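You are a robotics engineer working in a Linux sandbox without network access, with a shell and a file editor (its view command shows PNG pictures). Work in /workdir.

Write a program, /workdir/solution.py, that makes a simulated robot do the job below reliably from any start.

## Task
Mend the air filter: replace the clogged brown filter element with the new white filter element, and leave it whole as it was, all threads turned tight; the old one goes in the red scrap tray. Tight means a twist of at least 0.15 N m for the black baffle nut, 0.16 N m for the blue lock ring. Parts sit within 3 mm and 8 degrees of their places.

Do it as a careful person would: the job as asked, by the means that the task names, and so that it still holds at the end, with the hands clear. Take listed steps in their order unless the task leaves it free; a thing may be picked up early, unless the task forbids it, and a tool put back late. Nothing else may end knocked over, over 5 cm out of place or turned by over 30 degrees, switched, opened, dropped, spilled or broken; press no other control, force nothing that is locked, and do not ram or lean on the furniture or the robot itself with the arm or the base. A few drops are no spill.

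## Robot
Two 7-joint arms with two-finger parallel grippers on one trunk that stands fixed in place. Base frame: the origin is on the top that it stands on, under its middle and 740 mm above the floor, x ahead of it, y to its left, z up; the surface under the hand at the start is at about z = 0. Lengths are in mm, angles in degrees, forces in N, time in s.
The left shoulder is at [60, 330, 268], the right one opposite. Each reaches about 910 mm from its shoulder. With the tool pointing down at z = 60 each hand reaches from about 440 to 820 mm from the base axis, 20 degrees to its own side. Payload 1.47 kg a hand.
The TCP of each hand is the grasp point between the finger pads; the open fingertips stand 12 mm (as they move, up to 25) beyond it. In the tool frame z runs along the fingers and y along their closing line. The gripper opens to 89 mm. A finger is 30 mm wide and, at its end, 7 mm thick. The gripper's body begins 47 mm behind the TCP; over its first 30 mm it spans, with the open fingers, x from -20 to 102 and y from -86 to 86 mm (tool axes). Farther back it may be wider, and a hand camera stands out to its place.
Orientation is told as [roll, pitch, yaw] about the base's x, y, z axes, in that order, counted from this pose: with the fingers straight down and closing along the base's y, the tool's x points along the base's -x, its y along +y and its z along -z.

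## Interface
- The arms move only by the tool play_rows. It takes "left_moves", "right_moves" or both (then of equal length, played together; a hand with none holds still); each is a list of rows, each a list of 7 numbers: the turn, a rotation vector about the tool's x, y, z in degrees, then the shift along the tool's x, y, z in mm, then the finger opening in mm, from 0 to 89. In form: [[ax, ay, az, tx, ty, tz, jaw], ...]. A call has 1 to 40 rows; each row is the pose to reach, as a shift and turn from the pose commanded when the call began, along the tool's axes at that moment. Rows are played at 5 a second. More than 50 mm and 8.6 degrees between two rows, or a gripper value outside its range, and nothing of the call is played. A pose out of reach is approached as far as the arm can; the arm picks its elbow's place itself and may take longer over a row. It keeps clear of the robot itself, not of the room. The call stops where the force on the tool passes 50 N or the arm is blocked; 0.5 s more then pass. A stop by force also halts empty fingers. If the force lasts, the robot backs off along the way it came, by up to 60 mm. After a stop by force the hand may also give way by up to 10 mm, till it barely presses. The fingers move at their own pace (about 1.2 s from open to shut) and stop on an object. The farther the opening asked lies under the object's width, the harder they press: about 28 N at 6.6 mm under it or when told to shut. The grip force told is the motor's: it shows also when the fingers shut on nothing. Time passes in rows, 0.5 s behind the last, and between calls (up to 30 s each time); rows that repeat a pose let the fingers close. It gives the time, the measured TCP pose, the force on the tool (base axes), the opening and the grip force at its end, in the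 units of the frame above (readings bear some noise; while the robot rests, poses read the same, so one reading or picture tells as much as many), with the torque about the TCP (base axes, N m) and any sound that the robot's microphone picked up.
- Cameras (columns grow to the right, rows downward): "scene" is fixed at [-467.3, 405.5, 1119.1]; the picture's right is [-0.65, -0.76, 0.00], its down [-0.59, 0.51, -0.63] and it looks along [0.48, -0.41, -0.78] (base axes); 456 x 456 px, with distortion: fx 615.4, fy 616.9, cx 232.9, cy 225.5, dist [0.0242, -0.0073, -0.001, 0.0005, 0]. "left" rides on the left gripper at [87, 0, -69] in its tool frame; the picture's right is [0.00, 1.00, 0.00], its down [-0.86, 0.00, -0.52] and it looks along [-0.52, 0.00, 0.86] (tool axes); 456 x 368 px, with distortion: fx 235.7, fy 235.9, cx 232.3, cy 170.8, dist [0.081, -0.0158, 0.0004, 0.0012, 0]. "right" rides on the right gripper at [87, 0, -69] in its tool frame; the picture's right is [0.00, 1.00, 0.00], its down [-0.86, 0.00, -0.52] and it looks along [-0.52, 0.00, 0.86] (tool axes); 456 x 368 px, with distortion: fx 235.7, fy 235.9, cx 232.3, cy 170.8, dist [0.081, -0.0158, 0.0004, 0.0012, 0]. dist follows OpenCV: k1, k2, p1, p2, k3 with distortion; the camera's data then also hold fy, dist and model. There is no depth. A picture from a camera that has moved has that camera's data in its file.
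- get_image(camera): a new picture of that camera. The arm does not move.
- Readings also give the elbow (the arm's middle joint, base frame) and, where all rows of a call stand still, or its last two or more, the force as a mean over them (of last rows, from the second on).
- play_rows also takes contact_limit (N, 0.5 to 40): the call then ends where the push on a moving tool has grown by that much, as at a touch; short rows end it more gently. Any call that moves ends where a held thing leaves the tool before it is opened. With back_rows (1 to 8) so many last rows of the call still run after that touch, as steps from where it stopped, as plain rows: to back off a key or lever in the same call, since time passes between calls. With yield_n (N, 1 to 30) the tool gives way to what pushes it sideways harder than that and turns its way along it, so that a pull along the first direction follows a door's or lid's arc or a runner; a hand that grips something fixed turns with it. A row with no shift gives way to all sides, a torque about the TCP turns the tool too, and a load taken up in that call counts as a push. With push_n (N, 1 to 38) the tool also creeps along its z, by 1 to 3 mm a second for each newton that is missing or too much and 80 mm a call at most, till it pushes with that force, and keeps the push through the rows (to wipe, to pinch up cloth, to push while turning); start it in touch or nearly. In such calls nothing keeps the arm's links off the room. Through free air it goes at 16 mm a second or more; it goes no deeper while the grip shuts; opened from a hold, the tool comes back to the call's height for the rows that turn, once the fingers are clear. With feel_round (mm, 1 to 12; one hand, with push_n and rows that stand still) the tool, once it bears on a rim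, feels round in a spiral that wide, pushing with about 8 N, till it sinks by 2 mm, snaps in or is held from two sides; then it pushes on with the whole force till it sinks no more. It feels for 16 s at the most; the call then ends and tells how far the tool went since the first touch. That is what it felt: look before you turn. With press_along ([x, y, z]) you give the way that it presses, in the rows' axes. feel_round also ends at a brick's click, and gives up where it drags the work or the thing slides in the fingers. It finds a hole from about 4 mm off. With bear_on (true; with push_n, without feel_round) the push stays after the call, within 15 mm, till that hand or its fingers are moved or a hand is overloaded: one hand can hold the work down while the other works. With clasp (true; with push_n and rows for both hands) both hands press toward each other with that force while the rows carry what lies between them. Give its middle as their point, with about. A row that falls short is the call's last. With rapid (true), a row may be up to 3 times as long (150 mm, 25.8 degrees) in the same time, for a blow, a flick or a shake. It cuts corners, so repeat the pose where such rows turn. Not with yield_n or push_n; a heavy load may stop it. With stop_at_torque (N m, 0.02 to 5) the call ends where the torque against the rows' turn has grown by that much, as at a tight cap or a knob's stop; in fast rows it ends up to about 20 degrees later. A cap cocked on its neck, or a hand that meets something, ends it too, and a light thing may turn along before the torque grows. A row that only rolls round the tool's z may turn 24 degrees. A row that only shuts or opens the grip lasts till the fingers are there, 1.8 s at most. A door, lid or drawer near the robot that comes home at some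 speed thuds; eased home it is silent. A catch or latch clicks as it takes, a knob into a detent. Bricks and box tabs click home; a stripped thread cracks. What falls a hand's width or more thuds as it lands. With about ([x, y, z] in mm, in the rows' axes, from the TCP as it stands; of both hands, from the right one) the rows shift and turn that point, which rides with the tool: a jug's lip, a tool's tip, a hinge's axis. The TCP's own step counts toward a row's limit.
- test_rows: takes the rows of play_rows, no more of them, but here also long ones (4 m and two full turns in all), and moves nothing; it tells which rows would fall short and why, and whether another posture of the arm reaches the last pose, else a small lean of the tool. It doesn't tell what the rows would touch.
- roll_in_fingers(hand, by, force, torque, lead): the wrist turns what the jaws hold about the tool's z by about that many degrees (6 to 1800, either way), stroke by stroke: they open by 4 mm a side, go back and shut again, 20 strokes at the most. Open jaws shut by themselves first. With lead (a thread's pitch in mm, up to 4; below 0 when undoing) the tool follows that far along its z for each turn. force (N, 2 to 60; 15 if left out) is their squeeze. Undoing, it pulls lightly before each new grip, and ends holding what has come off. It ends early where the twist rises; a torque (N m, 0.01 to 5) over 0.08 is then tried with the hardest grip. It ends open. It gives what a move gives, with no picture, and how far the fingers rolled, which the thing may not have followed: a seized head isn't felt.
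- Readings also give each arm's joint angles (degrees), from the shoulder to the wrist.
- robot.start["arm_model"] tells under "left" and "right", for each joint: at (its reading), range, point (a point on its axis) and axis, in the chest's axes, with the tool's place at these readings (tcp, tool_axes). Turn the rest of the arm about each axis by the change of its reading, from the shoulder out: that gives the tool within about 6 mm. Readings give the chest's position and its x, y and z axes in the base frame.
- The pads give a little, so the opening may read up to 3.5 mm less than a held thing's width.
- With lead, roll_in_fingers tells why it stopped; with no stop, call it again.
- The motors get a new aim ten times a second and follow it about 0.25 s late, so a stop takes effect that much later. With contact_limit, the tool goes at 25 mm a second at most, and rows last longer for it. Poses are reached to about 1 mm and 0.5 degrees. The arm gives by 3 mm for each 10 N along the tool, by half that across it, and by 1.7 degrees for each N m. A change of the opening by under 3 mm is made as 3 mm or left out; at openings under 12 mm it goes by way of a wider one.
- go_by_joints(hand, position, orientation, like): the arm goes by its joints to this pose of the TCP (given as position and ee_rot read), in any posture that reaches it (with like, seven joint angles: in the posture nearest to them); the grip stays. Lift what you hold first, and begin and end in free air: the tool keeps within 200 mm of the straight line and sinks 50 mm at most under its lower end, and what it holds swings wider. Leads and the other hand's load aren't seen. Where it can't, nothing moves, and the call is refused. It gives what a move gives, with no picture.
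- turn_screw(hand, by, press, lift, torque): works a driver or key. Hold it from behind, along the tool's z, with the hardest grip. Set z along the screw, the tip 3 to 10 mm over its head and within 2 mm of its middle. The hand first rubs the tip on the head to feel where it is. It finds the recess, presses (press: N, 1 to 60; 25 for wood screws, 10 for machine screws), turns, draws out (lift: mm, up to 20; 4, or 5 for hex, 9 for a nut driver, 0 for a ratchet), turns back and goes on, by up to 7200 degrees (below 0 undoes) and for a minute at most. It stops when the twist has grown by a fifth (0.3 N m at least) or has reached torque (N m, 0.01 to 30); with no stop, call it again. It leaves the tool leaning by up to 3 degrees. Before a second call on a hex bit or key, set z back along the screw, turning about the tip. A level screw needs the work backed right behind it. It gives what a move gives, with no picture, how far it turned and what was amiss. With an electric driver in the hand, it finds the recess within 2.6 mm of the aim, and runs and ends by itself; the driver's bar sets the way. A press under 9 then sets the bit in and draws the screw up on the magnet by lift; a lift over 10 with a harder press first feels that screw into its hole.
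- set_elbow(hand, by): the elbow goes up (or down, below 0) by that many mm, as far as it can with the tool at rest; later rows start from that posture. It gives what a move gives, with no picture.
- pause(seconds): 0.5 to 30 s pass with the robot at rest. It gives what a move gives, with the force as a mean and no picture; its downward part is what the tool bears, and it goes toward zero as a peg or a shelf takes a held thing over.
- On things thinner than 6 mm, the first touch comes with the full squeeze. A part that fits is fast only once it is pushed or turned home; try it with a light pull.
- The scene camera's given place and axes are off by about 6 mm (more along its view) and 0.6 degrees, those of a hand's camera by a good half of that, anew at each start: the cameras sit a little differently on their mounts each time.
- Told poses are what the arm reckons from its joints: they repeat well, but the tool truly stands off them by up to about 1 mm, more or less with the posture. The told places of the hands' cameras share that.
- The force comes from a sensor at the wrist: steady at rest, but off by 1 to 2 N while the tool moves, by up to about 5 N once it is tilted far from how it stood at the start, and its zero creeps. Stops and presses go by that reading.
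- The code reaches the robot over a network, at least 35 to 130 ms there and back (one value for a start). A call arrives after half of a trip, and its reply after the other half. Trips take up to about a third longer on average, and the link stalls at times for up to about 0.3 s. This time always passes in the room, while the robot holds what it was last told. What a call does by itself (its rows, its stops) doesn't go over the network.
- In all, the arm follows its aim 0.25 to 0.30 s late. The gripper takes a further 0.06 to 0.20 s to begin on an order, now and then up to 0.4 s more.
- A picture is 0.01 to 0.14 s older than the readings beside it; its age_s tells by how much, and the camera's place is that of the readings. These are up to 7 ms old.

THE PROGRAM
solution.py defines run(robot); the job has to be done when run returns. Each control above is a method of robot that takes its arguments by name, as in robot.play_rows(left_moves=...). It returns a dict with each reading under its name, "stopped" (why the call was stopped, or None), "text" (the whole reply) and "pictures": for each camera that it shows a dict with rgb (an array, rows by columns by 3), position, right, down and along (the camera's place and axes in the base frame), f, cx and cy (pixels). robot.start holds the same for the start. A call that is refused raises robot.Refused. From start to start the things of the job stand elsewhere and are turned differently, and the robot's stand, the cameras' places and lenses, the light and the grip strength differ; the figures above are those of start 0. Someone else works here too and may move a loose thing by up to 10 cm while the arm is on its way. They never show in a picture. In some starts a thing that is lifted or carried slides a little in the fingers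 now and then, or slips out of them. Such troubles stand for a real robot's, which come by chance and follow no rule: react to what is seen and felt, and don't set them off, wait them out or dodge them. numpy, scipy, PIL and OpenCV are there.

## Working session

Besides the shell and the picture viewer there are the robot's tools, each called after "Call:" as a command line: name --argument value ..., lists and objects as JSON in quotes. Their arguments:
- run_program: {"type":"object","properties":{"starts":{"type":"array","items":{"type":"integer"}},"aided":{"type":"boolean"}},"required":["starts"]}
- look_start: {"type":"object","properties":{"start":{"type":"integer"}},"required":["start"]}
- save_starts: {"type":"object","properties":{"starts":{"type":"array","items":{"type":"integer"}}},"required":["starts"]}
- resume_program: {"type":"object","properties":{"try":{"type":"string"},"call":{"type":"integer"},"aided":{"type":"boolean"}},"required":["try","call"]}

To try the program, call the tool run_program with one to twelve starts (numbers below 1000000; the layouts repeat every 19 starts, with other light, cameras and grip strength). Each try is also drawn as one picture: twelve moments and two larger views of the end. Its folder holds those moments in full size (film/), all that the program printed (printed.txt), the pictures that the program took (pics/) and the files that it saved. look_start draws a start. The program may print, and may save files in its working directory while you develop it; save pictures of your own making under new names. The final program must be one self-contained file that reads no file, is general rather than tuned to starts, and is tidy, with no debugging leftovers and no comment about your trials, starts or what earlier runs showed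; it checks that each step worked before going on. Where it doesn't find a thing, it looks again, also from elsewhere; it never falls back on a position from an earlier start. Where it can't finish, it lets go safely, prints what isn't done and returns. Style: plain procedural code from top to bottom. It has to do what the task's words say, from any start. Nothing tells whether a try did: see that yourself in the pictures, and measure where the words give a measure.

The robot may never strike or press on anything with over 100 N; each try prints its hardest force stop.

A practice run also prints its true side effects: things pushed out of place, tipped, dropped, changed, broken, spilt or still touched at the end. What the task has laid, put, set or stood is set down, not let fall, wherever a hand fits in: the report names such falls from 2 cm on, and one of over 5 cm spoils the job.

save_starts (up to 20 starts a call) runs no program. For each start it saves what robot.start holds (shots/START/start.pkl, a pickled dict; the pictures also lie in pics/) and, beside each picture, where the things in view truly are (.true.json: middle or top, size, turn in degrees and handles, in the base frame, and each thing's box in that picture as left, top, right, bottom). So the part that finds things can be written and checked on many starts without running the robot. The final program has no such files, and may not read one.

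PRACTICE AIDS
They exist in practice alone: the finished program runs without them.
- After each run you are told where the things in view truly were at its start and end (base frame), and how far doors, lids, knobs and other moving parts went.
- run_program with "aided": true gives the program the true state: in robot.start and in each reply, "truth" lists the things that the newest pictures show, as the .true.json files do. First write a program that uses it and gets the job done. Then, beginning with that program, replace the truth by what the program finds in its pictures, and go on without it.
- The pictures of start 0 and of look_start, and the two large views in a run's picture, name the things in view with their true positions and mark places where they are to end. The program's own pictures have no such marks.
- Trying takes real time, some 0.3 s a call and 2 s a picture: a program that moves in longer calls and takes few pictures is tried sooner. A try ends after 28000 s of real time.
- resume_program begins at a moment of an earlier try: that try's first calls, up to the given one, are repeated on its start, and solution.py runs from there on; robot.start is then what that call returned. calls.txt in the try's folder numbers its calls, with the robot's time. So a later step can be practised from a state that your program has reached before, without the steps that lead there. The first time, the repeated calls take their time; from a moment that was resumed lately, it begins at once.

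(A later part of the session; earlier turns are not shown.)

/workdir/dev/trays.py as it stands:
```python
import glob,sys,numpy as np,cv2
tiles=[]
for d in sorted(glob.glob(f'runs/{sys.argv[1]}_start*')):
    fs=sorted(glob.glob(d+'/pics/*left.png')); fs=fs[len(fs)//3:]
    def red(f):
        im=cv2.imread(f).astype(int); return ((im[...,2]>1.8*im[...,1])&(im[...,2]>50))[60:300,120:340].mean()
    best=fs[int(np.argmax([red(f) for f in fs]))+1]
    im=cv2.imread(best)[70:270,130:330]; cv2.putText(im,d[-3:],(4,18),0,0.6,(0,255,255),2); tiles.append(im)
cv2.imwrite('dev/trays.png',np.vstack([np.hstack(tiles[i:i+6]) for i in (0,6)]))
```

View /workdir/dev/trays.png

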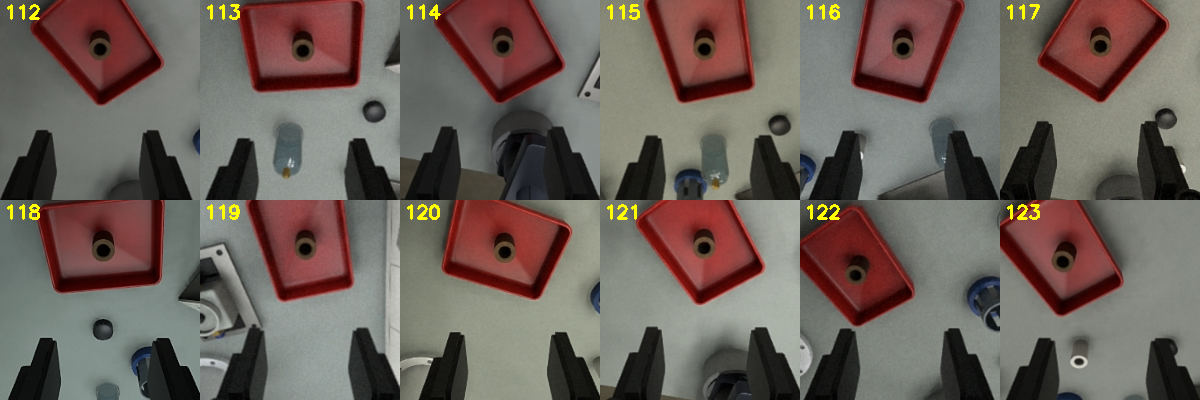

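Call:
run_program --starts '[124,125,126,127,128,129,130,131,132,133,134,135]' --aided false

```text
start 124: the program ran to its end; ended at 973 s after 523 calls; force stops 0; side effects: none; picture: runs/056_start124/film.png
truly, at the start (base frame, mm): new white filter element middle [288.0, -147.0, 18.0], turned 170.0 degrees; clear filter bowl middle [190.0, -170.0, 95.0], turned -90.0 degrees; grey bowl guard middle [190.0, -170.0, 90.0], turned -90.0 degrees; black baffle nut middle [190.0, -170.0, 95.0], turned -90.0 degrees; blue lock ring middle [190.0, -170.0, 61.0], turned -90.0 degrees; scrap top [349.0, 218.0, 4.0], turned -97.0 degrees; leaflet middle [460.0, -203.0, 133.0], turned -98.0 degrees
truly, at the end (base frame, mm): new white filter element middle [190.0, -171.0, 70.0], turned -175.0 degrees; clear filter bowl middle [190.0, -171.0, 95.0], turned -89.0 degrees; grey bowl guard middle [190.0, -170.0, 90.0], turned -89.0 degrees; black baffle nut middle [190.0, -170.0, 95.0], turned 10.0 degrees; blue lock ring middle [190.0, -170.0, 61.0], turned -44.0 degrees; clogged brown filter element middle [349.0, 220.0, 22.0], turned -90.0 degrees; scrap top [349.0, 218.0, 4.0], turned -97.0 degrees; leaflet middle [460.0, -203.0, 133.0], turned -98.0 degrees
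The baffle nut is tight at 0.28 N m.
The lock ring is tight at 0.36 N m.
The filter is mended.

start 125: the program ran to its end; ended at 985 s after 519 calls; force stops 0; side effects: none; picture: runs/056_start125/film.png
truly, at the start (base frame, mm): new white filter element middle [374.0, 116.0, 18.0], turned 0.0 degrees; clear filter bowl middle [190.0, -170.0, 95.0], turned -90.0 degrees; grey bowl guard middle [190.0, -170.0, 90.0], turned -90.0 degrees; black baffle nut middle [190.0, -170.0, 95.0], turned -90.0 degrees; blue lock ring middle [190.0, -170.0, 61.0], turned -90.0 degrees; scrap top [156.0, 73.0, 4.0], turned 47.0 degrees; leaflet middle [499.0, -178.0, 133.0], turned -97.0 degrees
truly, at the end (base frame, mm): new white filter element middle [190.0, -170.0, 70.0], turned 1.0 degrees; clear filter bowl middle [190.0, -171.0, 95.0], turned -90.0 degrees; grey bowl guard middle [190.0, -170.0, 90.0], turned -90.0 degrees; black baffle nut middle [190.0, -170.0, 95.0], turned 12.0 degrees; blue lock ring middle [190.0, -170.0, 61.0], turned -47.0 degrees; clogged brown filter element middle [156.0, 74.0, 22.0], turned -90.0 degrees; scrap top [156.0, 73.0, 4.0], turned 47.0 degrees; red scrap tray middle [156.0, 73.0, 18.0], turned 47.0 degrees; leaflet middle [499.0, -178.0, 133.0], turned -97.0 degrees
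The baffle nut is tight at 0.29 N m.
The lock ring is tight at 0.45 N m.
The filter is mended.

start 126: the program ran to its end; ended at 1018 s after 537 calls; force stops 0; side effects: none; picture: runs/056_start126/film.png
truly, at the start (base frame, mm): new white filter element middle [177.0, -54.0, 18.0], turned -115.0 degrees; clear filter bowl middle [190.0, -170.0, 95.0], turned -90.0 degrees; grey bowl guard middle [190.0, -170.0, 90.0], turned -90.0 degrees; black baffle nut middle [190.0, -170.0, 95.0], turned -90.0 degrees; blue lock ring middle [190.0, -170.0, 61.0], turned -90.0 degrees; scrap top [427.0, 127.0, 4.0], turned -132.0 degrees; red scrap tray middle [427.0, 127.0, 18.0], turned -132.0 degrees; leaflet middle [496.0, -306.0, 133.0], turned -73.0 degrees
truly, at the end (base frame, mm): new white filter element middle [189.0, -170.0, 70.0], turned -130.0 degrees; clear filter bowl middle [190.0, -170.0, 95.0], turned -90.0 degrees; grey bowl guard middle [190.0, -171.0, 90.0], turned -90.0 degrees; black baffle nut middle [190.0, -170.0, 95.0], turned 20.0 degrees; blue lock ring middle [190.0, -170.0, 61.0], turned -42.0 degrees; clogged brown filter element middle [428.0, 128.0, 22.0], turned -90.0 degrees; scrap top [427.0, 127.0, 4.0], turned -132.0 degrees; leaflet middle [496.0, -306.0, 133.0], turned -73.0 degrees; red scrap tray middle [427.0, 127.0, 18.0], turned -132.0 degrees
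The baffle nut is tight at 0.28 N m.
The lock ring is tight at 0.36 N m.
The filter is mended.

start 127: the program ran to its end; ended at 1059 s after 576 calls; force stops 0; side effects: none; picture: runs/056_start127/film.png
truly, at the start (base frame, mm): new white filter element middle [264.0, -67.0, 18.0], turned 43.0 degrees; clear filter bowl middle [190.0, -170.0, 95.0], turned -90.0 degrees; grey bowl guard middle [190.0, -170.0, 90.0], turned -90.0 degrees; black baffle nut middle [190.0, -170.0, 95.0], turned -90.0 degrees; blue lock ring middle [190.0, -170.0, 61.0], turned -90.0 degrees; scrap top [195.0, 94.0, 4.0], turned -11.0 degrees; leaflet middle [453.0, -212.0, 133.0], turned -100.0 degrees; red scrap tray middle [195.0, 94.0, 18.0], turned -11.0 degrees
truly, at the end (base frame, mm): new white filter element middle [189.0, -171.0, 70.0], turned 43.0 degrees; clear filter bowl middle [190.0, -170.0, 95.0], turned -90.0 degrees; grey bowl guard middle [189.0, -170.0, 90.0], turned -56.0 degrees; black baffle nut middle [190.0, -170.0, 95.0], turned 13.0 degrees; blue lock ring middle [190.0, -170.0, 61.0], turned -9.0 degrees; clogged brown filter element middle [195.0, 96.0, 22.0], turned -90.0 degrees; scrap top [195.0, 94.0, 4.0], turned -11.0 degrees; leaflet middle [453.0, -212.0, 133.0], turned -100.0 degrees; red scrap tray middle [195.0, 94.0, 18.0], turned -11.0 degrees
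The baffle nut is tight at 0.29 N m.
Trouble: the bowl guard slipped out of the fingers.
The lock ring is tight at 0.78 N m.
The filter is mended.

start 128: the program ran to its end; ended at 1010 s after 551 calls; force stops 0; side effects: none; picture: runs/056_start128/film.png
truly, at the start (base frame, mm): new white filter element middle [268.0, -11.0, 18.0], turned 74.0 degrees; clear filter bowl middle [140.0, -170.0, 95.0], turned -90.0 degrees; grey bowl guard middle [140.0, -170.0, 90.0], turned -90.0 degrees; black baffle nut middle [140.0, -170.0, 95.0], turned -90.0 degrees; blue lock ring middle [140.0, -170.0, 61.0], turned -90.0 degrees; scrap top [335.0, 234.0, 4.0], turned -101.0 degrees; leaflet middle [410.0, -290.0, 133.0], turned -70.0 degrees; red scrap tray middle [335.0, 234.0, 18.0], turned -101.0 degrees
truly, at the end (base frame, mm): new white filter element middle [140.0, -170.0, 70.0], turned 75.0 degrees; clear filter bowl middle [140.0, -170.0, 95.0], turned -89.0 degrees; grey bowl guard middle [140.0, -171.0, 90.0], turned -89.0 degrees; black baffle nut middle [140.0, -170.0, 95.0], turned 17.0 degrees; blue lock ring middle [140.0, -170.0, 61.0], turned -44.0 degrees; clogged brown filter element middle [336.0, 235.0, 22.0], turned -91.0 degrees; leaflet middle [410.0, -290.0, 133.0], turned -70.0 degrees
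The baffle nut is tight at 0.29 N m.
The lock ring is tight at 0.33 N m.
The filter is mended.

start 129: the program ran to its end; ended at 1019 s after 529 calls; force stops 0; side effects: none; picture: runs/056_start129/film.png
truly, at the start (base frame, mm): new white filter element middle [269.0, 11.0, 18.0], turned 89.0 degrees; clear filter bowl middle [190.0, -220.0, 95.0], turned -90.0 degrees; grey bowl guard middle [190.0, -220.0, 90.0], turned -90.0 degrees; black baffle nut middle [190.0, -220.0, 95.0], turned -90.0 degrees; blue lock ring middle [190.0, -220.0, 61.0], turned -90.0 degrees; scrap top [411.0, 148.0, 4.0], turned -120.0 degrees; leaflet middle [486.0, -172.0, 133.0], turned -92.0 degrees; red scrap tray middle [411.0, 148.0, 18.0], turned -120.0 degrees
truly, at the end (base frame, mm): new white filter element middle [190.0, -220.0, 70.0], turned 89.0 degrees; clear filter bowl middle [190.0, -221.0, 95.0], turned -90.0 degrees; grey bowl guard middle [189.0, -220.0, 90.0], turned -90.0 degrees; black baffle nut middle [190.0, -220.0, 95.0], turned 7.0 degrees; blue lock ring middle [190.0, -220.0, 61.0], turned -46.0 degrees; leaflet middle [486.0, -172.0, 133.0], turned -92.0 degrees
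The baffle nut is tight at 0.29 N m.
The lock ring is tight at 0.39 N m.
The filter is mended.

start 130: the program ran to its end; ended at 992 s after 527 calls; force stops 0; side effects: none; picture: runs/056_start130/film.png
truly, at the start (base frame, mm): new white filter element middle [331.0, -57.0, 18.0], turned 66.0 degrees; clear filter bowl middle [190.0, -220.0, 95.0], turned -90.0 degrees; grey bowl guard middle [190.0, -220.0, 90.0], turned -90.0 degrees; black baffle nut middle [190.0, -220.0, 95.0], turned -90.0 degrees; blue lock ring middle [190.0, -220.0, 61.0], turned -90.0 degrees; scrap top [497.0, 78.0, 4.0], turned -141.0 degrees; red scrap tray middle [497.0, 78.0, 18.0], turned -141.0 degrees; leaflet middle [506.0, -260.0, 133.0], turned -96.0 degrees
truly, at the end (base frame, mm): new white filter element middle [190.0, -221.0, 70.0], turned 66.0 degrees; clear filter bowl middle [190.0, -220.0, 95.0], turned -90.0 degrees; grey bowl guard middle [190.0, -220.0, 90.0], turned -89.0 degrees; black baffle nut middle [190.0, -220.0, 95.0], turned 14.0 degrees; blue lock ring middle [190.0, -220.0, 61.0], turned -45.0 degrees; clogged brown filter element middle [497.0, 80.0, 22.0], turned -90.0 degrees; scrap top [497.0, 78.0, 4.0], turned -141.0 degrees; leaflet middle [506.0, -260.0, 133.0], turned -96.0 degrees
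The baffle nut is tight at 0.30 N m.
The lock ring is tight at 0.75 N m.
The filter is mended.

start 131: the program ran to its end; ended at 1054 s after 557 calls; force stops 0; side effects: none; picture: runs/056_start131/film.png
truly, at the start (base frame, mm): new white filter element middle [230.0, -298.0, 18.0], turned -30.0 degrees; clear filter bowl middle [140.0, -220.0, 95.0], turned -90.0 degrees; grey bowl guard middle [140.0, -220.0, 90.0], turned -90.0 degrees; black baffle nut middle [140.0, -220.0, 95.0], turned -90.0 degrees; blue lock ring middle [140.0, -220.0, 61.0], turned -90.0 degrees; scrap top [279.0, 141.0, 4.0], turned -128.0 degrees; leaflet middle [447.0, -198.0, 133.0], turned -92.0 degrees; red scrap tray middle [279.0, 141.0, 18.0], turned -128.0 degrees
truly, at the end (base frame, mm): new white filter element middle [139.0, -220.0, 70.0], turned -61.0 degrees; clear filter bowl middle [140.0, -220.0, 95.0], turned -90.0 degrees; grey bowl guard middle [140.0, -220.0, 90.0], turned -90.0 degrees; black baffle nut middle [140.0, -220.0, 95.0], turned 21.0 degrees; blue lock ring middle [140.0, -220.0, 61.0], turned -44.0 degrees; clogged brown filter element middle [279.0, 140.0, 22.0], turned -91.0 degrees; scrap top [279.0, 141.0, 4.0], turned -128.0 degrees; leaflet middle [447.0, -198.0, 133.0], turned -92.0 degrees
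The baffle nut is tight at 0.32 N m.
The lock ring is tight at 0.42 N m.
The filter is mended.

start 132: the program ran to its end; ended at 1000 s after 516 calls; force stops 0; side effects: none; picture: runs/056_start132/film.png
truly, at the start (base frame, mm): new white filter element middle [239.0, -55.0, 18.0], turned 147.0 degrees; clear filter bowl middle [190.0, -170.0, 95.0], turned -90.0 degrees; grey bowl guard middle [190.0, -170.0, 90.0], turned -90.0 degrees; black baffle nut middle [190.0, -170.0, 95.0], turned -90.0 degrees; blue lock ring middle [190.0, -170.0, 61.0], turned -90.0 degrees; scrap top [434.0, 83.0, 4.0], turned -71.0 degrees; leaflet middle [497.0, -247.0, 133.0], turned -98.0 degrees; red scrap tray middle [434.0, 83.0, 18.0], turned -71.0 degrees
truly, at the end (base frame, mm): new white filter element middle [190.0, -170.0, 70.0], turned 162.0 degrees; clear filter bowl middle [190.0, -170.0, 95.0], turned -90.0 degrees; grey bowl guard middle [190.0, -170.0, 90.0], turned -88.0 degrees; black baffle nut middle [190.0, -170.0, 95.0], turned 10.0 degrees; blue lock ring middle [190.0, -170.0, 61.0], turned -42.0 degrees; leaflet middle [497.0, -247.0, 133.0], turned -98.0 degrees
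The baffle nut is tight at 0.32 N m.
The lock ring is tight at 0.39 N m.
The filter is mended.

start 133: the program ran to its end; ended at 1057 s after 543 calls; force stops 0; side effects: none; picture: runs/056_start133/film.png
truly, at the start (base frame, mm): new white filter element middle [247.0, -98.0, 18.0], turned -4.0 degrees; clear filter bowl middle [140.0, -120.0, 95.0], turned -90.0 degrees; grey bowl guard middle [140.0, -120.0, 90.0], turned -90.0 degrees; black baffle nut middle [140.0, -120.0, 95.0], turned -90.0 degrees; blue lock ring middle [140.0, -120.0, 61.0], turned -90.0 degrees; scrap top [144.0, 73.0, 4.0], turned -132.0 degrees; leaflet middle [420.0, -219.0, 133.0], turned -89.0 degrees; red scrap tray middle [144.0, 73.0, 18.0], turned -132.0 degrees
truly, at the end (base frame, mm): new white filter element middle [140.0, -120.0, 70.0], turned -4.0 degrees; clear filter bowl middle [140.0, -120.0, 95.0], turned -90.0 degrees; grey bowl guard middle [141.0, -120.0, 90.0], turned -89.0 degrees; black baffle nut middle [140.0, -120.0, 95.0], turned 15.0 degrees; blue lock ring middle [140.0, -120.0, 61.0], turned -45.0 degrees; clogged brown filter element middle [144.0, 74.0, 22.0], turned -90.0 degrees; scrap top [144.0, 73.0, 4.0], turned -132.0 degrees; red scrap tray middle [144.0, 73.0, 18.0], turned -132.0 degrees; leaflet middle [420.0, -219.0, 133.0], turned -89.0 degrees
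The baffle nut is tight at 0.31 N m.
The lock ring is tight at 0.35 N m.
The filter is mended.

start 134: the program ran to its end; ended at 997 s after 541 calls; force stops 0; side effects: none; picture: runs/056_start134/film.png
truly, at the start (base frame, mm): new white filter element middle [121.0, -110.0, 18.0], turned -116.0 degrees; clear filter bowl middle [190.0, -170.0, 95.0], turned -90.0 degrees; grey bowl guard middle [190.0, -170.0, 90.0], turned -90.0 degrees; black baffle nut middle [190.0, -170.0, 95.0], turned -90.0 degrees; blue lock ring middle [190.0, -170.0, 61.0], turned -90.0 degrees; clogged brown filter element middle [190.0, -170.0, 70.0], turned -90.0 degrees; scrap top [305.0, 233.0, 4.0], turned -92.0 degrees; leaflet middle [429.0, -245.0, 133.0], turned -75.0 degrees; red scrap tray middle [305.0, 233.0, 18.0], turned -92.0 degrees
truly, at the end (base frame, mm): new white filter element middle [190.0, -170.0, 70.0], turned -71.0 degrees; clear filter bowl middle [190.0, -170.0, 95.0], turned -90.0 degrees; grey bowl guard middle [190.0, -170.0, 90.0], turned -89.0 degrees; black baffle nut middle [190.0, -170.0, 95.0], turned 8.0 degrees; blue lock ring middle [190.0, -170.0, 61.0], turned -45.0 degrees; clogged brown filter element middle [305.0, 235.0, 22.0], turned -90.0 degrees; leaflet middle [429.0, -245.0, 133.0], turned -75.0 degrees
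The baffle nut is tight at 0.33 N m.
The lock ring is tight at 0.29 N m.
The filter is mended.

start 135: the program ran to its end; ended at 1052 s after 569 calls; force stops 0; side effects: none; picture: runs/056_start135/film.png
truly, at the start (base frame, mm): new white filter element middle [274.0, 62.0, 18.0], turned -33.0 degrees; clear filter bowl middle [140.0, -120.0, 95.0], turned -90.0 degrees; grey bowl guard middle [140.0, -120.0, 90.0], turned -90.0 degrees; black baffle nut middle [140.0, -120.0, 95.0], turned -90.0 degrees; blue lock ring middle [140.0, -120.0, 61.0], turned -90.0 degrees; scrap top [386.0, 202.0, 4.0], turned -121.0 degrees; leaflet middle [406.0, -255.0, 133.0], turned -75.0 degrees; red scrap tray middle [386.0, 202.0, 18.0], turned -121.0 degrees
truly, at the end (base frame, mm): new white filter element middle [140.0, -121.0, 70.0], turned -26.0 degrees; clear filter bowl middle [140.0, -121.0, 95.0], turned -90.0 degrees; grey bowl guard middle [139.0, -120.0, 90.0], turned -90.0 degrees; black baffle nut middle [140.0, -120.0, 95.0], turned 137.0 degrees; blue lock ring middle [140.0, -120.0, 61.0], turned -42.0 degrees; leaflet middle [406.0, -255.0, 133.0], turned -75.0 degrees
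The baffle nut is tight at 0.32 N m.
The lock ring is tight at 0.55 N m.
The filter is mended.
```

Call:
run_program --starts '[2136,3137,4138,5139,6140,7141,8142,9143,10144,11145,12146,13147]' --aided false

```text
start 2136: the program ran to its end; ended at 1105 s after 595 calls; force stops 0; side effects: none; picture: runs/057_start2136/film.png
truly, at the start (base frame, mm): new white filter element middle [137.0, -54.0, 18.0], turned -65.0 degrees; clear filter bowl middle [140.0, -220.0, 95.0], turned -90.0 degrees; grey bowl guard middle [140.0, -220.0, 90.0], turned -90.0 degrees; black baffle nut middle [140.0, -220.0, 95.0], turned -90.0 degrees; blue lock ring middle [140.0, -220.0, 61.0], turned -90.0 degrees; scrap top [244.0, 218.0, 4.0], turned -134.0 degrees; leaflet middle [392.0, -267.0, 133.0], turned -79.0 degrees
truly, at the end (base frame, mm): new white filter element middle [140.0, -220.0, 70.0], turned -21.0 degrees; clear filter bowl middle [140.0, -220.0, 95.0], turned -91.0 degrees; grey bowl guard middle [139.0, -220.0, 90.0], turned -91.0 degrees; black baffle nut middle [140.0, -220.0, 95.0], turned 9.0 degrees; blue lock ring middle [140.0, -220.0, 61.0], turned -47.0 degrees; clogged brown filter element middle [246.0, 218.0, 22.0], turned -90.0 degrees; scrap top [244.0, 218.0, 4.0], turned -134.0 degrees; leaflet middle [392.0, -267.0, 133.0], turned -79.0 degrees
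The baffle nut is tight at 0.29 N m.
The lock ring is tight at 0.73 N m.
The filter is mended.

start 3137: the program ran to its end; ended at 1037 s after 572 calls; force stops 0; side effects: none; picture: runs/057_start3137/film.png
truly, at the start (base frame, mm): new white filter element middle [274.0, 62.0, 18.0], turned -33.0 degrees; clear filter bowl middle [140.0, -120.0, 95.0], turned -90.0 degrees; grey bowl guard middle [140.0, -120.0, 90.0], turned -90.0 degrees; black baffle nut middle [140.0, -120.0, 95.0], turned -90.0 degrees; blue lock ring middle [140.0, -120.0, 61.0], turned -90.0 degrees; scrap top [386.0, 202.0, 4.0], turned -121.0 degrees; leaflet middle [406.0, -255.0, 133.0], turned -75.0 degrees; red scrap tray middle [386.0, 202.0, 18.0], turned -121.0 degrees
truly, at the end (base frame, mm): new white filter element middle [139.0, -120.0, 70.0], turned -32.0 degrees; clear filter bowl middle [140.0, -120.0, 95.0], turned -90.0 degrees; grey bowl guard middle [141.0, -120.0, 90.0], turned -90.0 degrees; black baffle nut middle [140.0, -120.0, 95.0], turned 37.0 degrees; blue lock ring middle [140.0, -120.0, 61.0], turned -43.0 degrees; clogged brown filter element middle [386.0, 202.0, 22.0], turned -165.0 degrees; leaflet middle [406.0, -255.0, 133.0], turned -75.0 degrees
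Trouble: the baffle nut slipped out of the fingers.
The baffle nut is tight at 0.28 N m.
The lock ring is tight at 0.53 N m.
The filter is mended.

start 4138: the program ran to its end; ended at 978 s after 518 calls; force stops 0; side effects: none; picture: runs/057_start4138/film.png
truly, at the start (base frame, mm): new white filter element middle [269.0, 11.0, 18.0], turned 89.0 degrees; clear filter bowl middle [190.0, -220.0, 95.0], turned -90.0 degrees; grey bowl guard middle [190.0, -220.0, 90.0], turned -90.0 degrees; black baffle nut middle [190.0, -220.0, 95.0], turned -90.0 degrees; blue lock ring middle [190.0, -220.0, 61.0], turned -90.0 degrees; scrap top [411.0, 148.0, 4.0], turned -120.0 degrees; leaflet middle [486.0, -172.0, 133.0], turned -92.0 degrees; red scrap tray middle [411.0, 148.0, 18.0], turned -120.0 degrees
truly, at the end (base frame, mm): new white filter element middle [189.0, -220.0, 70.0], turned 89.0 degrees; clear filter bowl middle [190.0, -220.0, 95.0], turned -90.0 degrees; grey bowl guard middle [190.0, -221.0, 90.0], turned -90.0 degrees; black baffle nut middle [190.0, -220.0, 95.0], turned 14.0 degrees; blue lock ring middle [190.0, -220.0, 61.0], turned -45.0 degrees; leaflet middle [486.0, -172.0, 133.0], turned -92.0 degrees
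The baffle nut is tight at 0.30 N m.
The lock ring is tight at 0.51 N m.
The filter is mended.

start 5139: the program ran to its end; ended at 1014 s after 532 calls; force stops 0; side effects: none; picture: runs/057_start5139/film.png
truly, at the start (base frame, mm): new white filter element middle [235.0, 55.0, 18.0], turned -58.0 degrees; clear filter bowl middle [190.0, -220.0, 95.0], turned -90.0 degrees; grey bowl guard middle [190.0, -220.0, 90.0], turned -90.0 degrees; black baffle nut middle [190.0, -220.0, 95.0], turned -90.0 degrees; blue lock ring middle [190.0, -220.0, 61.0], turned -90.0 degrees; scrap top [264.0, 210.0, 4.0], turned -75.0 degrees; leaflet middle [450.0, -302.0, 133.0], turned -94.0 degrees
truly, at the end (base frame, mm): new white filter element middle [190.0, -220.0, 70.0], turned -58.0 degrees; clear filter bowl middle [190.0, -221.0, 95.0], turned -89.0 degrees; grey bowl guard middle [190.0, -220.0, 90.0], turned -90.0 degrees; black baffle nut middle [190.0, -220.0, 95.0], turned 12.0 degrees; blue lock ring middle [190.0, -220.0, 61.0], turned -42.0 degrees; clogged brown filter element middle [267.0, 211.0, 22.0], turned -90.0 degrees; scrap top [264.0, 210.0, 4.0], turned -75.0 degrees; leaflet middle [450.0, -302.0, 133.0], turned -94.0 degrees
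The baffle nut is tight at 0.37 N m.
The lock ring is tight at 0.29 N m.
The filter is mended.

start 6140: the program ran to its end; ended at 991 s after 545 calls; force stops 0; side effects: none; picture: runs/057_start6140/film.png
truly, at the start (base frame, mm): new white filter element middle [117.0, -51.0, 18.0], turned -118.0 degrees; clear filter bowl middle [190.0, -170.0, 95.0], turned -90.0 degrees; grey bowl guard middle [190.0, -170.0, 90.0], turned -90.0 degrees; black baffle nut middle [190.0, -170.0, 95.0], turned -90.0 degrees; blue lock ring middle [190.0, -170.0, 61.0], turned -90.0 degrees; clogged brown filter element middle [190.0, -170.0, 70.0], turned -90.0 degrees; scrap top [279.0, 116.0, 4.0], turned 158.0 degrees; leaflet middle [474.0, -180.0, 133.0], turned -89.0 degrees; red scrap tray middle [279.0, 116.0, 18.0], turned 158.0 degrees
truly, at the end (base frame, mm): new white filter element middle [190.0, -170.0, 70.0], turned -42.0 degrees; clear filter bowl middle [190.0, -169.0, 95.0], turned -90.0 degrees; grey bowl guard middle [190.0, -170.0, 90.0], turned -89.0 degrees; black baffle nut middle [190.0, -170.0, 95.0], turned 17.0 degrees; blue lock ring middle [190.0, -170.0, 61.0], turned -44.0 degrees; clogged brown filter element middle [279.0, 118.0, 22.0], turned -91.0 degrees; scrap top [279.0, 116.0, 4.0], turned 158.0 degrees; leaflet middle [474.0, -180.0, 133.0], turned -89.0 degrees; red scrap tray middle [279.0, 116.0, 18.0], turned 158.0 degrees
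The baffle nut is tight at 0.29 N m.
The lock ring is tight at 0.45 N m.
The filter is mended.

start 7141: the program ran to its end; ended at 995 s after 516 calls; force stops 0; side effects: none; picture: runs/057_start7141/film.png
truly, at the start (base frame, mm): new white filter element middle [331.0, -57.0, 18.0], turned 66.0 degrees; clear filter bowl middle [190.0, -220.0, 95.0], turned -90.0 degrees; grey bowl guard middle [190.0, -220.0, 90.0], turned -90.0 degrees; black baffle nut middle [190.0, -220.0, 95.0], turned -90.0 degrees; blue lock ring middle [190.0, -220.0, 61.0], turned -90.0 degrees; scrap top [497.0, 78.0, 4.0], turned -141.0 degrees; leaflet middle [506.0, -260.0, 133.0], turned -96.0 degrees; red scrap tray middle [497.0, 78.0, 18.0], turned -141.0 degrees
truly, at the end (base frame, mm): new white filter element middle [189.0, -220.0, 70.0], turned 66.0 degrees; clear filter bowl middle [189.0, -220.0, 95.0], turned -89.0 degrees; grey bowl guard middle [189.0, -220.0, 90.0], turned -89.0 degrees; black baffle nut middle [190.0, -220.0, 95.0], turned 16.0 degrees; blue lock ring middle [190.0, -220.0, 61.0], turned -39.0 degrees; clogged brown filter element middle [497.0, 79.0, 22.0], turned -90.0 degrees; scrap top [497.0, 78.0, 4.0], turned -141.0 degrees; leaflet middle [506.0, -260.0, 133.0], turned -96.0 degrees
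The baffle nut is tight at 0.27 N m.
The lock ring is tight at 0.29 N m.
The filter is mended.

start 8142: the program ran to its end; ended at 1011 s after 535 calls; force stops 0; side effects: none; picture: runs/057_start8142/film.png
truly, at the start (base frame, mm): new white filter element middle [288.0, -147.0, 18.0], turned 170.0 degrees; clear filter bowl middle [190.0, -170.0, 95.0], turned -90.0 degrees; grey bowl guard middle [190.0, -170.0, 90.0], turned -90.0 degrees; black baffle nut middle [190.0, -170.0, 95.0], turned -90.0 degrees; blue lock ring middle [190.0, -170.0, 61.0], turned -90.0 degrees; scrap top [349.0, 218.0, 4.0], turned -97.0 degrees; leaflet middle [460.0, -203.0, 133.0], turned -98.0 degrees
truly, at the end (base frame, mm): new white filter element middle [189.0, -170.0, 70.0], turned -175.0 degrees; clear filter bowl middle [190.0, -170.0, 95.0], turned -87.0 degrees; grey bowl guard middle [189.0, -170.0, 90.0], turned -85.0 degrees; black baffle nut middle [190.0, -170.0, 95.0], turned 15.0 degrees; blue lock ring middle [190.0, -170.0, 61.0], turned -41.0 degrees; leaflet middle [460.0, -203.0, 133.0], turned -98.0 degrees
The baffle nut is tight at 0.30 N m.
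The lock ring is tight at 0.30 N m.
The filter is mended.

start 9143: the program ran to its end; ended at 1088 s after 563 calls; force stops 0; side effects: none; picture: runs/057_start9143/film.png
truly, at the start (base frame, mm): new white filter element middle [228.0, -177.0, 18.0], turned -44.0 degrees; clear filter bowl middle [140.0, -120.0, 95.0], turned -90.0 degrees; grey bowl guard middle [140.0, -120.0, 90.0], turned -90.0 degrees; black baffle nut middle [140.0, -120.0, 95.0], turned -90.0 degrees; blue lock ring middle [140.0, -120.0, 61.0], turned -90.0 degrees; scrap top [419.0, 114.0, 4.0], turned -69.0 degrees; leaflet middle [412.0, -233.0, 133.0], turned -103.0 degrees; red scrap tray middle [419.0, 114.0, 18.0], turned -69.0 degrees
truly, at the end (base frame, mm): new white filter element middle [139.0, -120.0, 70.0], turned 16.0 degrees; clear filter bowl middle [140.0, -121.0, 95.0], turned -90.0 degrees; grey bowl guard middle [140.0, -120.0, 90.0], turned -49.0 degrees; black baffle nut middle [140.0, -120.0, 95.0], turned 19.0 degrees; blue lock ring middle [140.0, -120.0, 61.0], turned -1.0 degrees; leaflet middle [412.0, -233.0, 133.0], turned -103.0 degrees; red scrap tray middle [419.0, 114.0, 18.0], turned -69.0 degrees
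The baffle nut is tight at 0.28 N m.
Trouble: the bowl guard slipped out of the fingers.
The lock ring is tight at 0.41 N m.
The filter is mended.

start 10144: the program ran to its end; ended at 1051 s after 567 calls; force stops 0; side effects: none; picture: runs/057_start10144/film.png
truly, at the start (base frame, mm): new white filter element middle [230.0, -298.0, 18.0], turned -30.0 degrees; clear filter bowl middle [140.0, -220.0, 95.0], turned -90.0 degrees; grey bowl guard middle [140.0, -220.0, 90.0], turned -90.0 degrees; black baffle nut middle [140.0, -220.0, 95.0], turned -90.0 degrees; blue lock ring middle [140.0, -220.0, 61.0], turned -90.0 degrees; scrap top [279.0, 141.0, 4.0], turned -128.0 degrees; leaflet middle [447.0, -198.0, 133.0], turned -92.0 degrees; red scrap tray middle [279.0, 141.0, 18.0], turned -128.0 degrees
truly, at the end (base frame, mm): new white filter element middle [140.0, -221.0, 70.0], turned 1.0 degrees; clear filter bowl middle [140.0, -220.0, 95.0], turned -90.0 degrees; grey bowl guard middle [140.0, -220.0, 90.0], turned -89.0 degrees; black baffle nut middle [140.0, -220.0, 95.0], turned 5.0 degrees; blue lock ring middle [140.0, -220.0, 61.0], turned -45.0 degrees; leaflet middle [447.0, -198.0, 133.0], turned -92.0 degrees
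The baffle nut is tight at 0.28 N m.
The lock ring is tight at 0.47 N m.
The filter is mended.

start 11145: the program ran to its end; ended at 983 s after 525 calls; force stops 0; side effects: none; picture: runs/057_start11145/film.png
truly, at the start (base frame, mm): new white filter element middle [374.0, 116.0, 18.0], turned 0.0 degrees; clear filter bowl middle [190.0, -170.0, 95.0], turned -90.0 degrees; grey bowl guard middle [190.0, -170.0, 90.0], turned -90.0 degrees; black baffle nut middle [190.0, -170.0, 95.0], turned -90.0 degrees; blue lock ring middle [190.0, -170.0, 61.0], turned -90.0 degrees; scrap top [156.0, 73.0, 4.0], turned 47.0 degrees; leaflet middle [499.0, -178.0, 133.0], turned -97.0 degrees; red scrap tray middle [156.0, 73.0, 18.0], turned 47.0 degrees
truly, at the end (base frame, mm): new white filter element middle [190.0, -171.0, 70.0], turned 1.0 degrees; clear filter bowl middle [190.0, -171.0, 95.0], turned -90.0 degrees; grey bowl guard middle [190.0, -171.0, 90.0], turned -90.0 degrees; black baffle nut middle [190.0, -170.0, 95.0], turned 17.0 degrees; blue lock ring middle [190.0, -170.0, 61.0], turned -44.0 degrees; clogged brown filter element middle [157.0, 73.0, 22.0], turned -91.0 degrees; scrap top [156.0, 73.0, 4.0], turned 47.0 degrees; red scrap tray middle [156.0, 73.0, 18.0], turned 47.0 degrees; leaflet middle [499.0, -178.0, 133.0], turned -97.0 degrees
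The baffle nut is tight at 0.31 N m.
The lock ring is tight at 0.42 N m.
The filter is mended.

start 12146: the program ran to its end; ended at 997 s after 537 calls; force stops 0; side effects: none; picture: runs/057_start12146/film.png
truly, at the start (base frame, mm): new white filter element middle [102.0, -40.0, 18.0], turned -137.0 degrees; clear filter bowl middle [140.0, -170.0, 95.0], turned -90.0 degrees; grey bowl guard middle [140.0, -170.0, 90.0], turned -90.0 degrees; black baffle nut middle [140.0, -170.0, 95.0], turned -90.0 degrees; blue lock ring middle [140.0, -170.0, 61.0], turned -90.0 degrees; scrap top [288.0, -123.0, 4.0], turned 88.0 degrees; leaflet middle [479.0, -188.0, 133.0], turned -95.0 degrees; red scrap tray middle [288.0, -123.0, 18.0], turned 88.0 degrees
truly, at the end (base frame, mm): new white filter element middle [140.0, -170.0, 70.0], turned -63.0 degrees; clear filter bowl middle [140.0, -170.0, 95.0], turned -90.0 degrees; grey bowl guard middle [140.0, -170.0, 90.0], turned -89.0 degrees; black baffle nut middle [140.0, -170.0, 95.0], turned 20.0 degrees; blue lock ring middle [140.0, -170.0, 61.0], turned -43.0 degrees; red scrap tray middle [288.0, -123.0, 18.0], turned 88.0 degrees; leaflet middle [479.0, -188.0, 133.0], turned -95.0 degrees
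The baffle nut is tight at 0.29 N m.
The lock ring is tight at 0.37 N m.
The filter is mended.

start 13147: the program ran to its end; ended at 1015 s after 528 calls; force stops 0; side effects: none; picture: runs/057_start13147/film.png
truly, at the start (base frame, mm): new white filter element middle [239.0, -55.0, 18.0], turned 147.0 degrees; clear filter bowl middle [190.0, -170.0, 95.0], turned -90.0 degrees; grey bowl guard middle [190.0, -170.0, 90.0], turned -90.0 degrees; black baffle nut middle [190.0, -170.0, 95.0], turned -90.0 degrees; blue lock ring middle [190.0, -170.0, 61.0], turned -90.0 degrees; scrap top [434.0, 83.0, 4.0], turned -71.0 degrees; leaflet middle [497.0, -247.0, 133.0], turned -98.0 degrees; red scrap tray middle [434.0, 83.0, 18.0], turned -71.0 degrees
truly, at the end (base frame, mm): new white filter element middle [189.0, -170.0, 70.0], turned 162.0 degrees; clear filter bowl middle [190.0, -171.0, 95.0], turned -90.0 degrees; grey bowl guard middle [190.0, -170.0, 90.0], turned -89.0 degrees; black baffle nut middle [190.0, -170.0, 95.0], turned 21.0 degrees; blue lock ring middle [190.0, -170.0, 61.0], turned -44.0 degrees; clogged brown filter element middle [436.0, 83.0, 22.0], turned -90.0 degrees; scrap top [434.0, 83.0, 4.0], turned -71.0 degrees; leaflet middle [497.0, -247.0, 133.0], turned -98.0 degrees; red scrap tray middle [434.0, 83.0, 18.0], turned -71.0 degrees
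The baffle nut is tight at 0.34 N m.
The lock ring is tight at 0.48 N m.
The filter is mended.
```

```bash
cd /workdir; python3 dev/trays.py 056; cp dev/trays.png dev/t56.png; python3 dev/trays.py 057; python3 -c "
import cv2,numpy as np
cv2.imwrite('dev/trays.png',np.vstack([cv2.imread('dev/t56.png'),cv2.imread('dev/trays.png')]))"; cmp solution.py dev/main.py && cmp solution.py runs/057_start13147/solution.py && echo same; grep -c "shim\|pickle\|open(" solution.py; grep -h "Trouble" runs/05[567]_*/printed.txt | sort | uniq -c; grep -h "tight at" runs/05[567]_*/printed.txt | awk '{k=$3; v=$(NF-2); if(!(k in m)||v<m[k])m[k]=v} END{for(k in m)print k,m[k]}'
```

```text
same
0
      1 Trouble: the baffle nut slipped out of the fingers.
      2 Trouble: the bowl guard slipped out of the fingers.
      1 Trouble: the filter bowl slipped out of the fingers.
nut 0.27
ring 0.29
```

View /workdir/dev/trays.png

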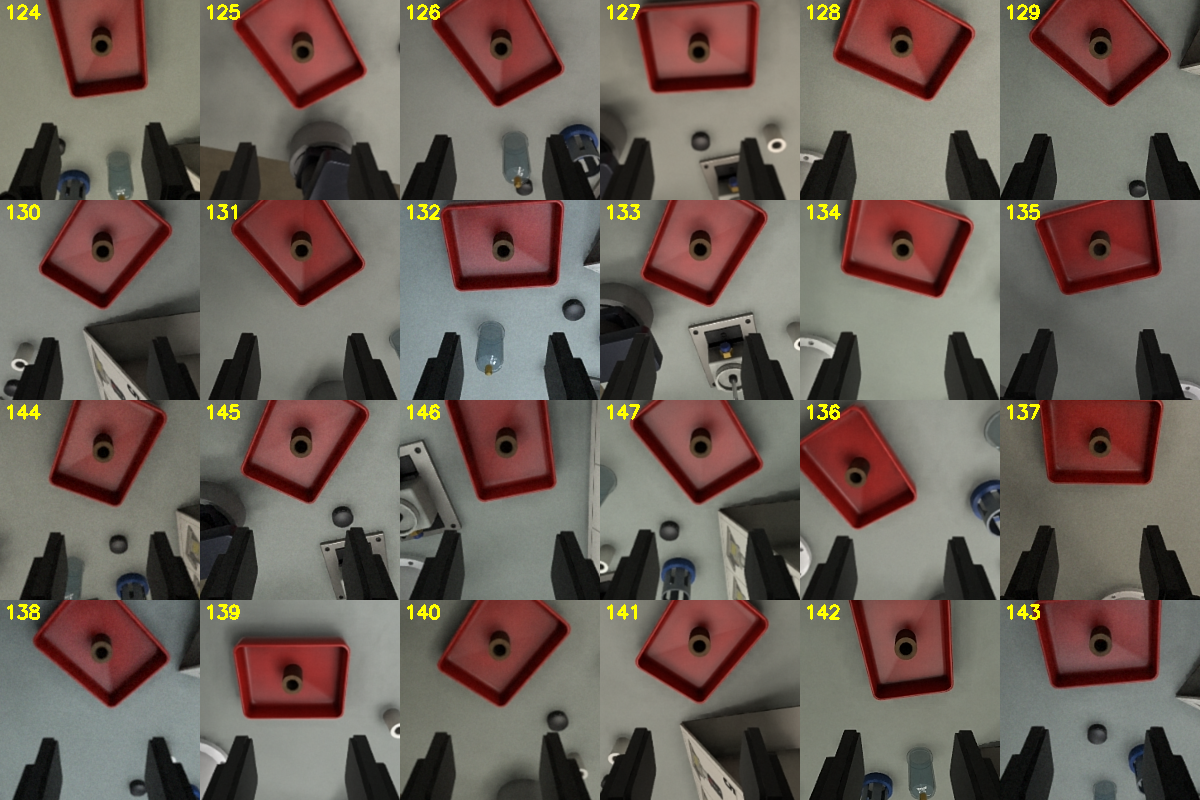

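View /workdir/runs/057_start9143/film.png

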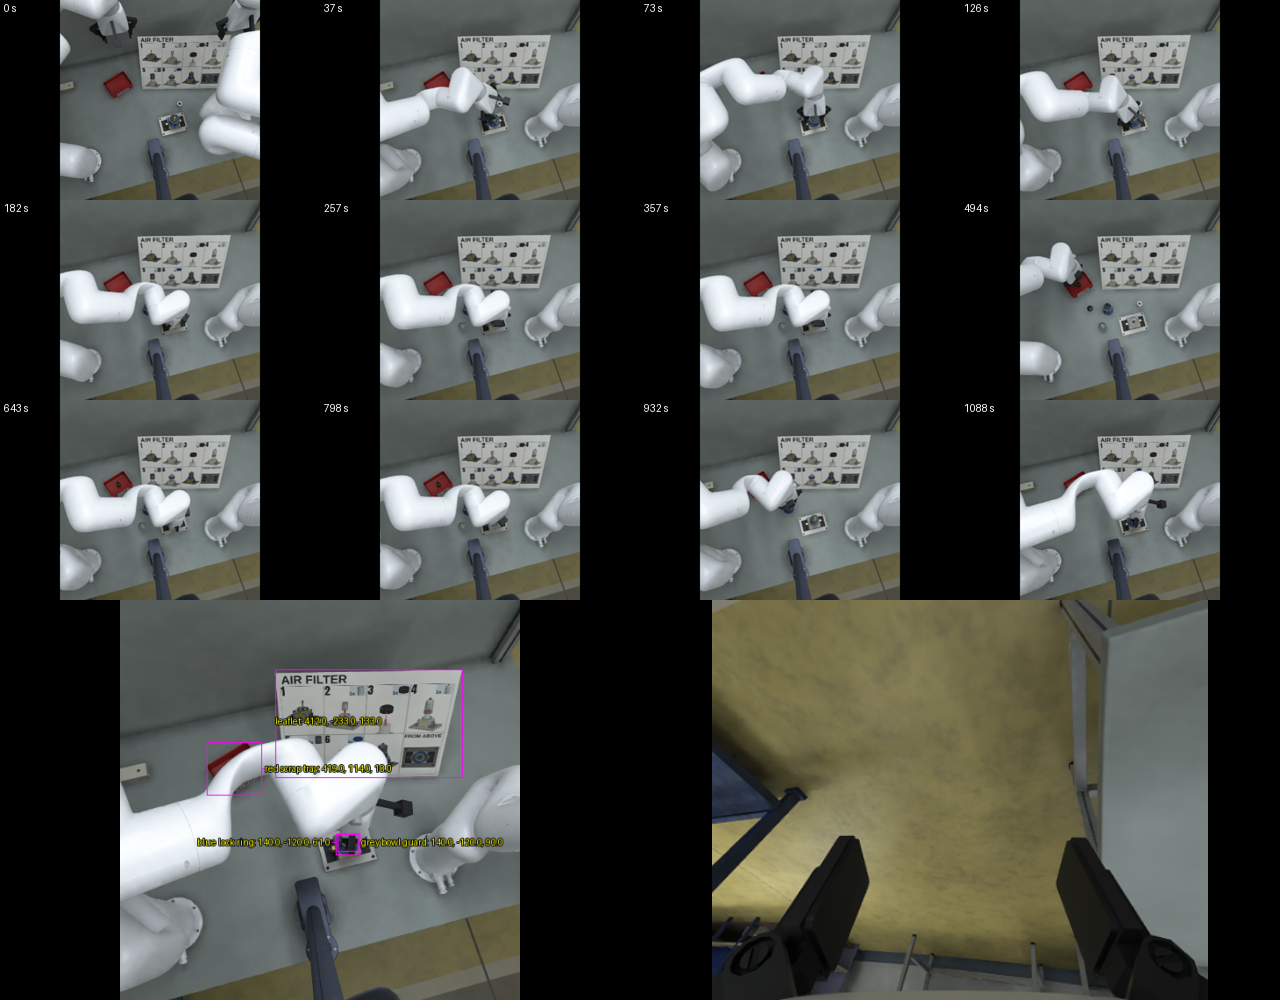

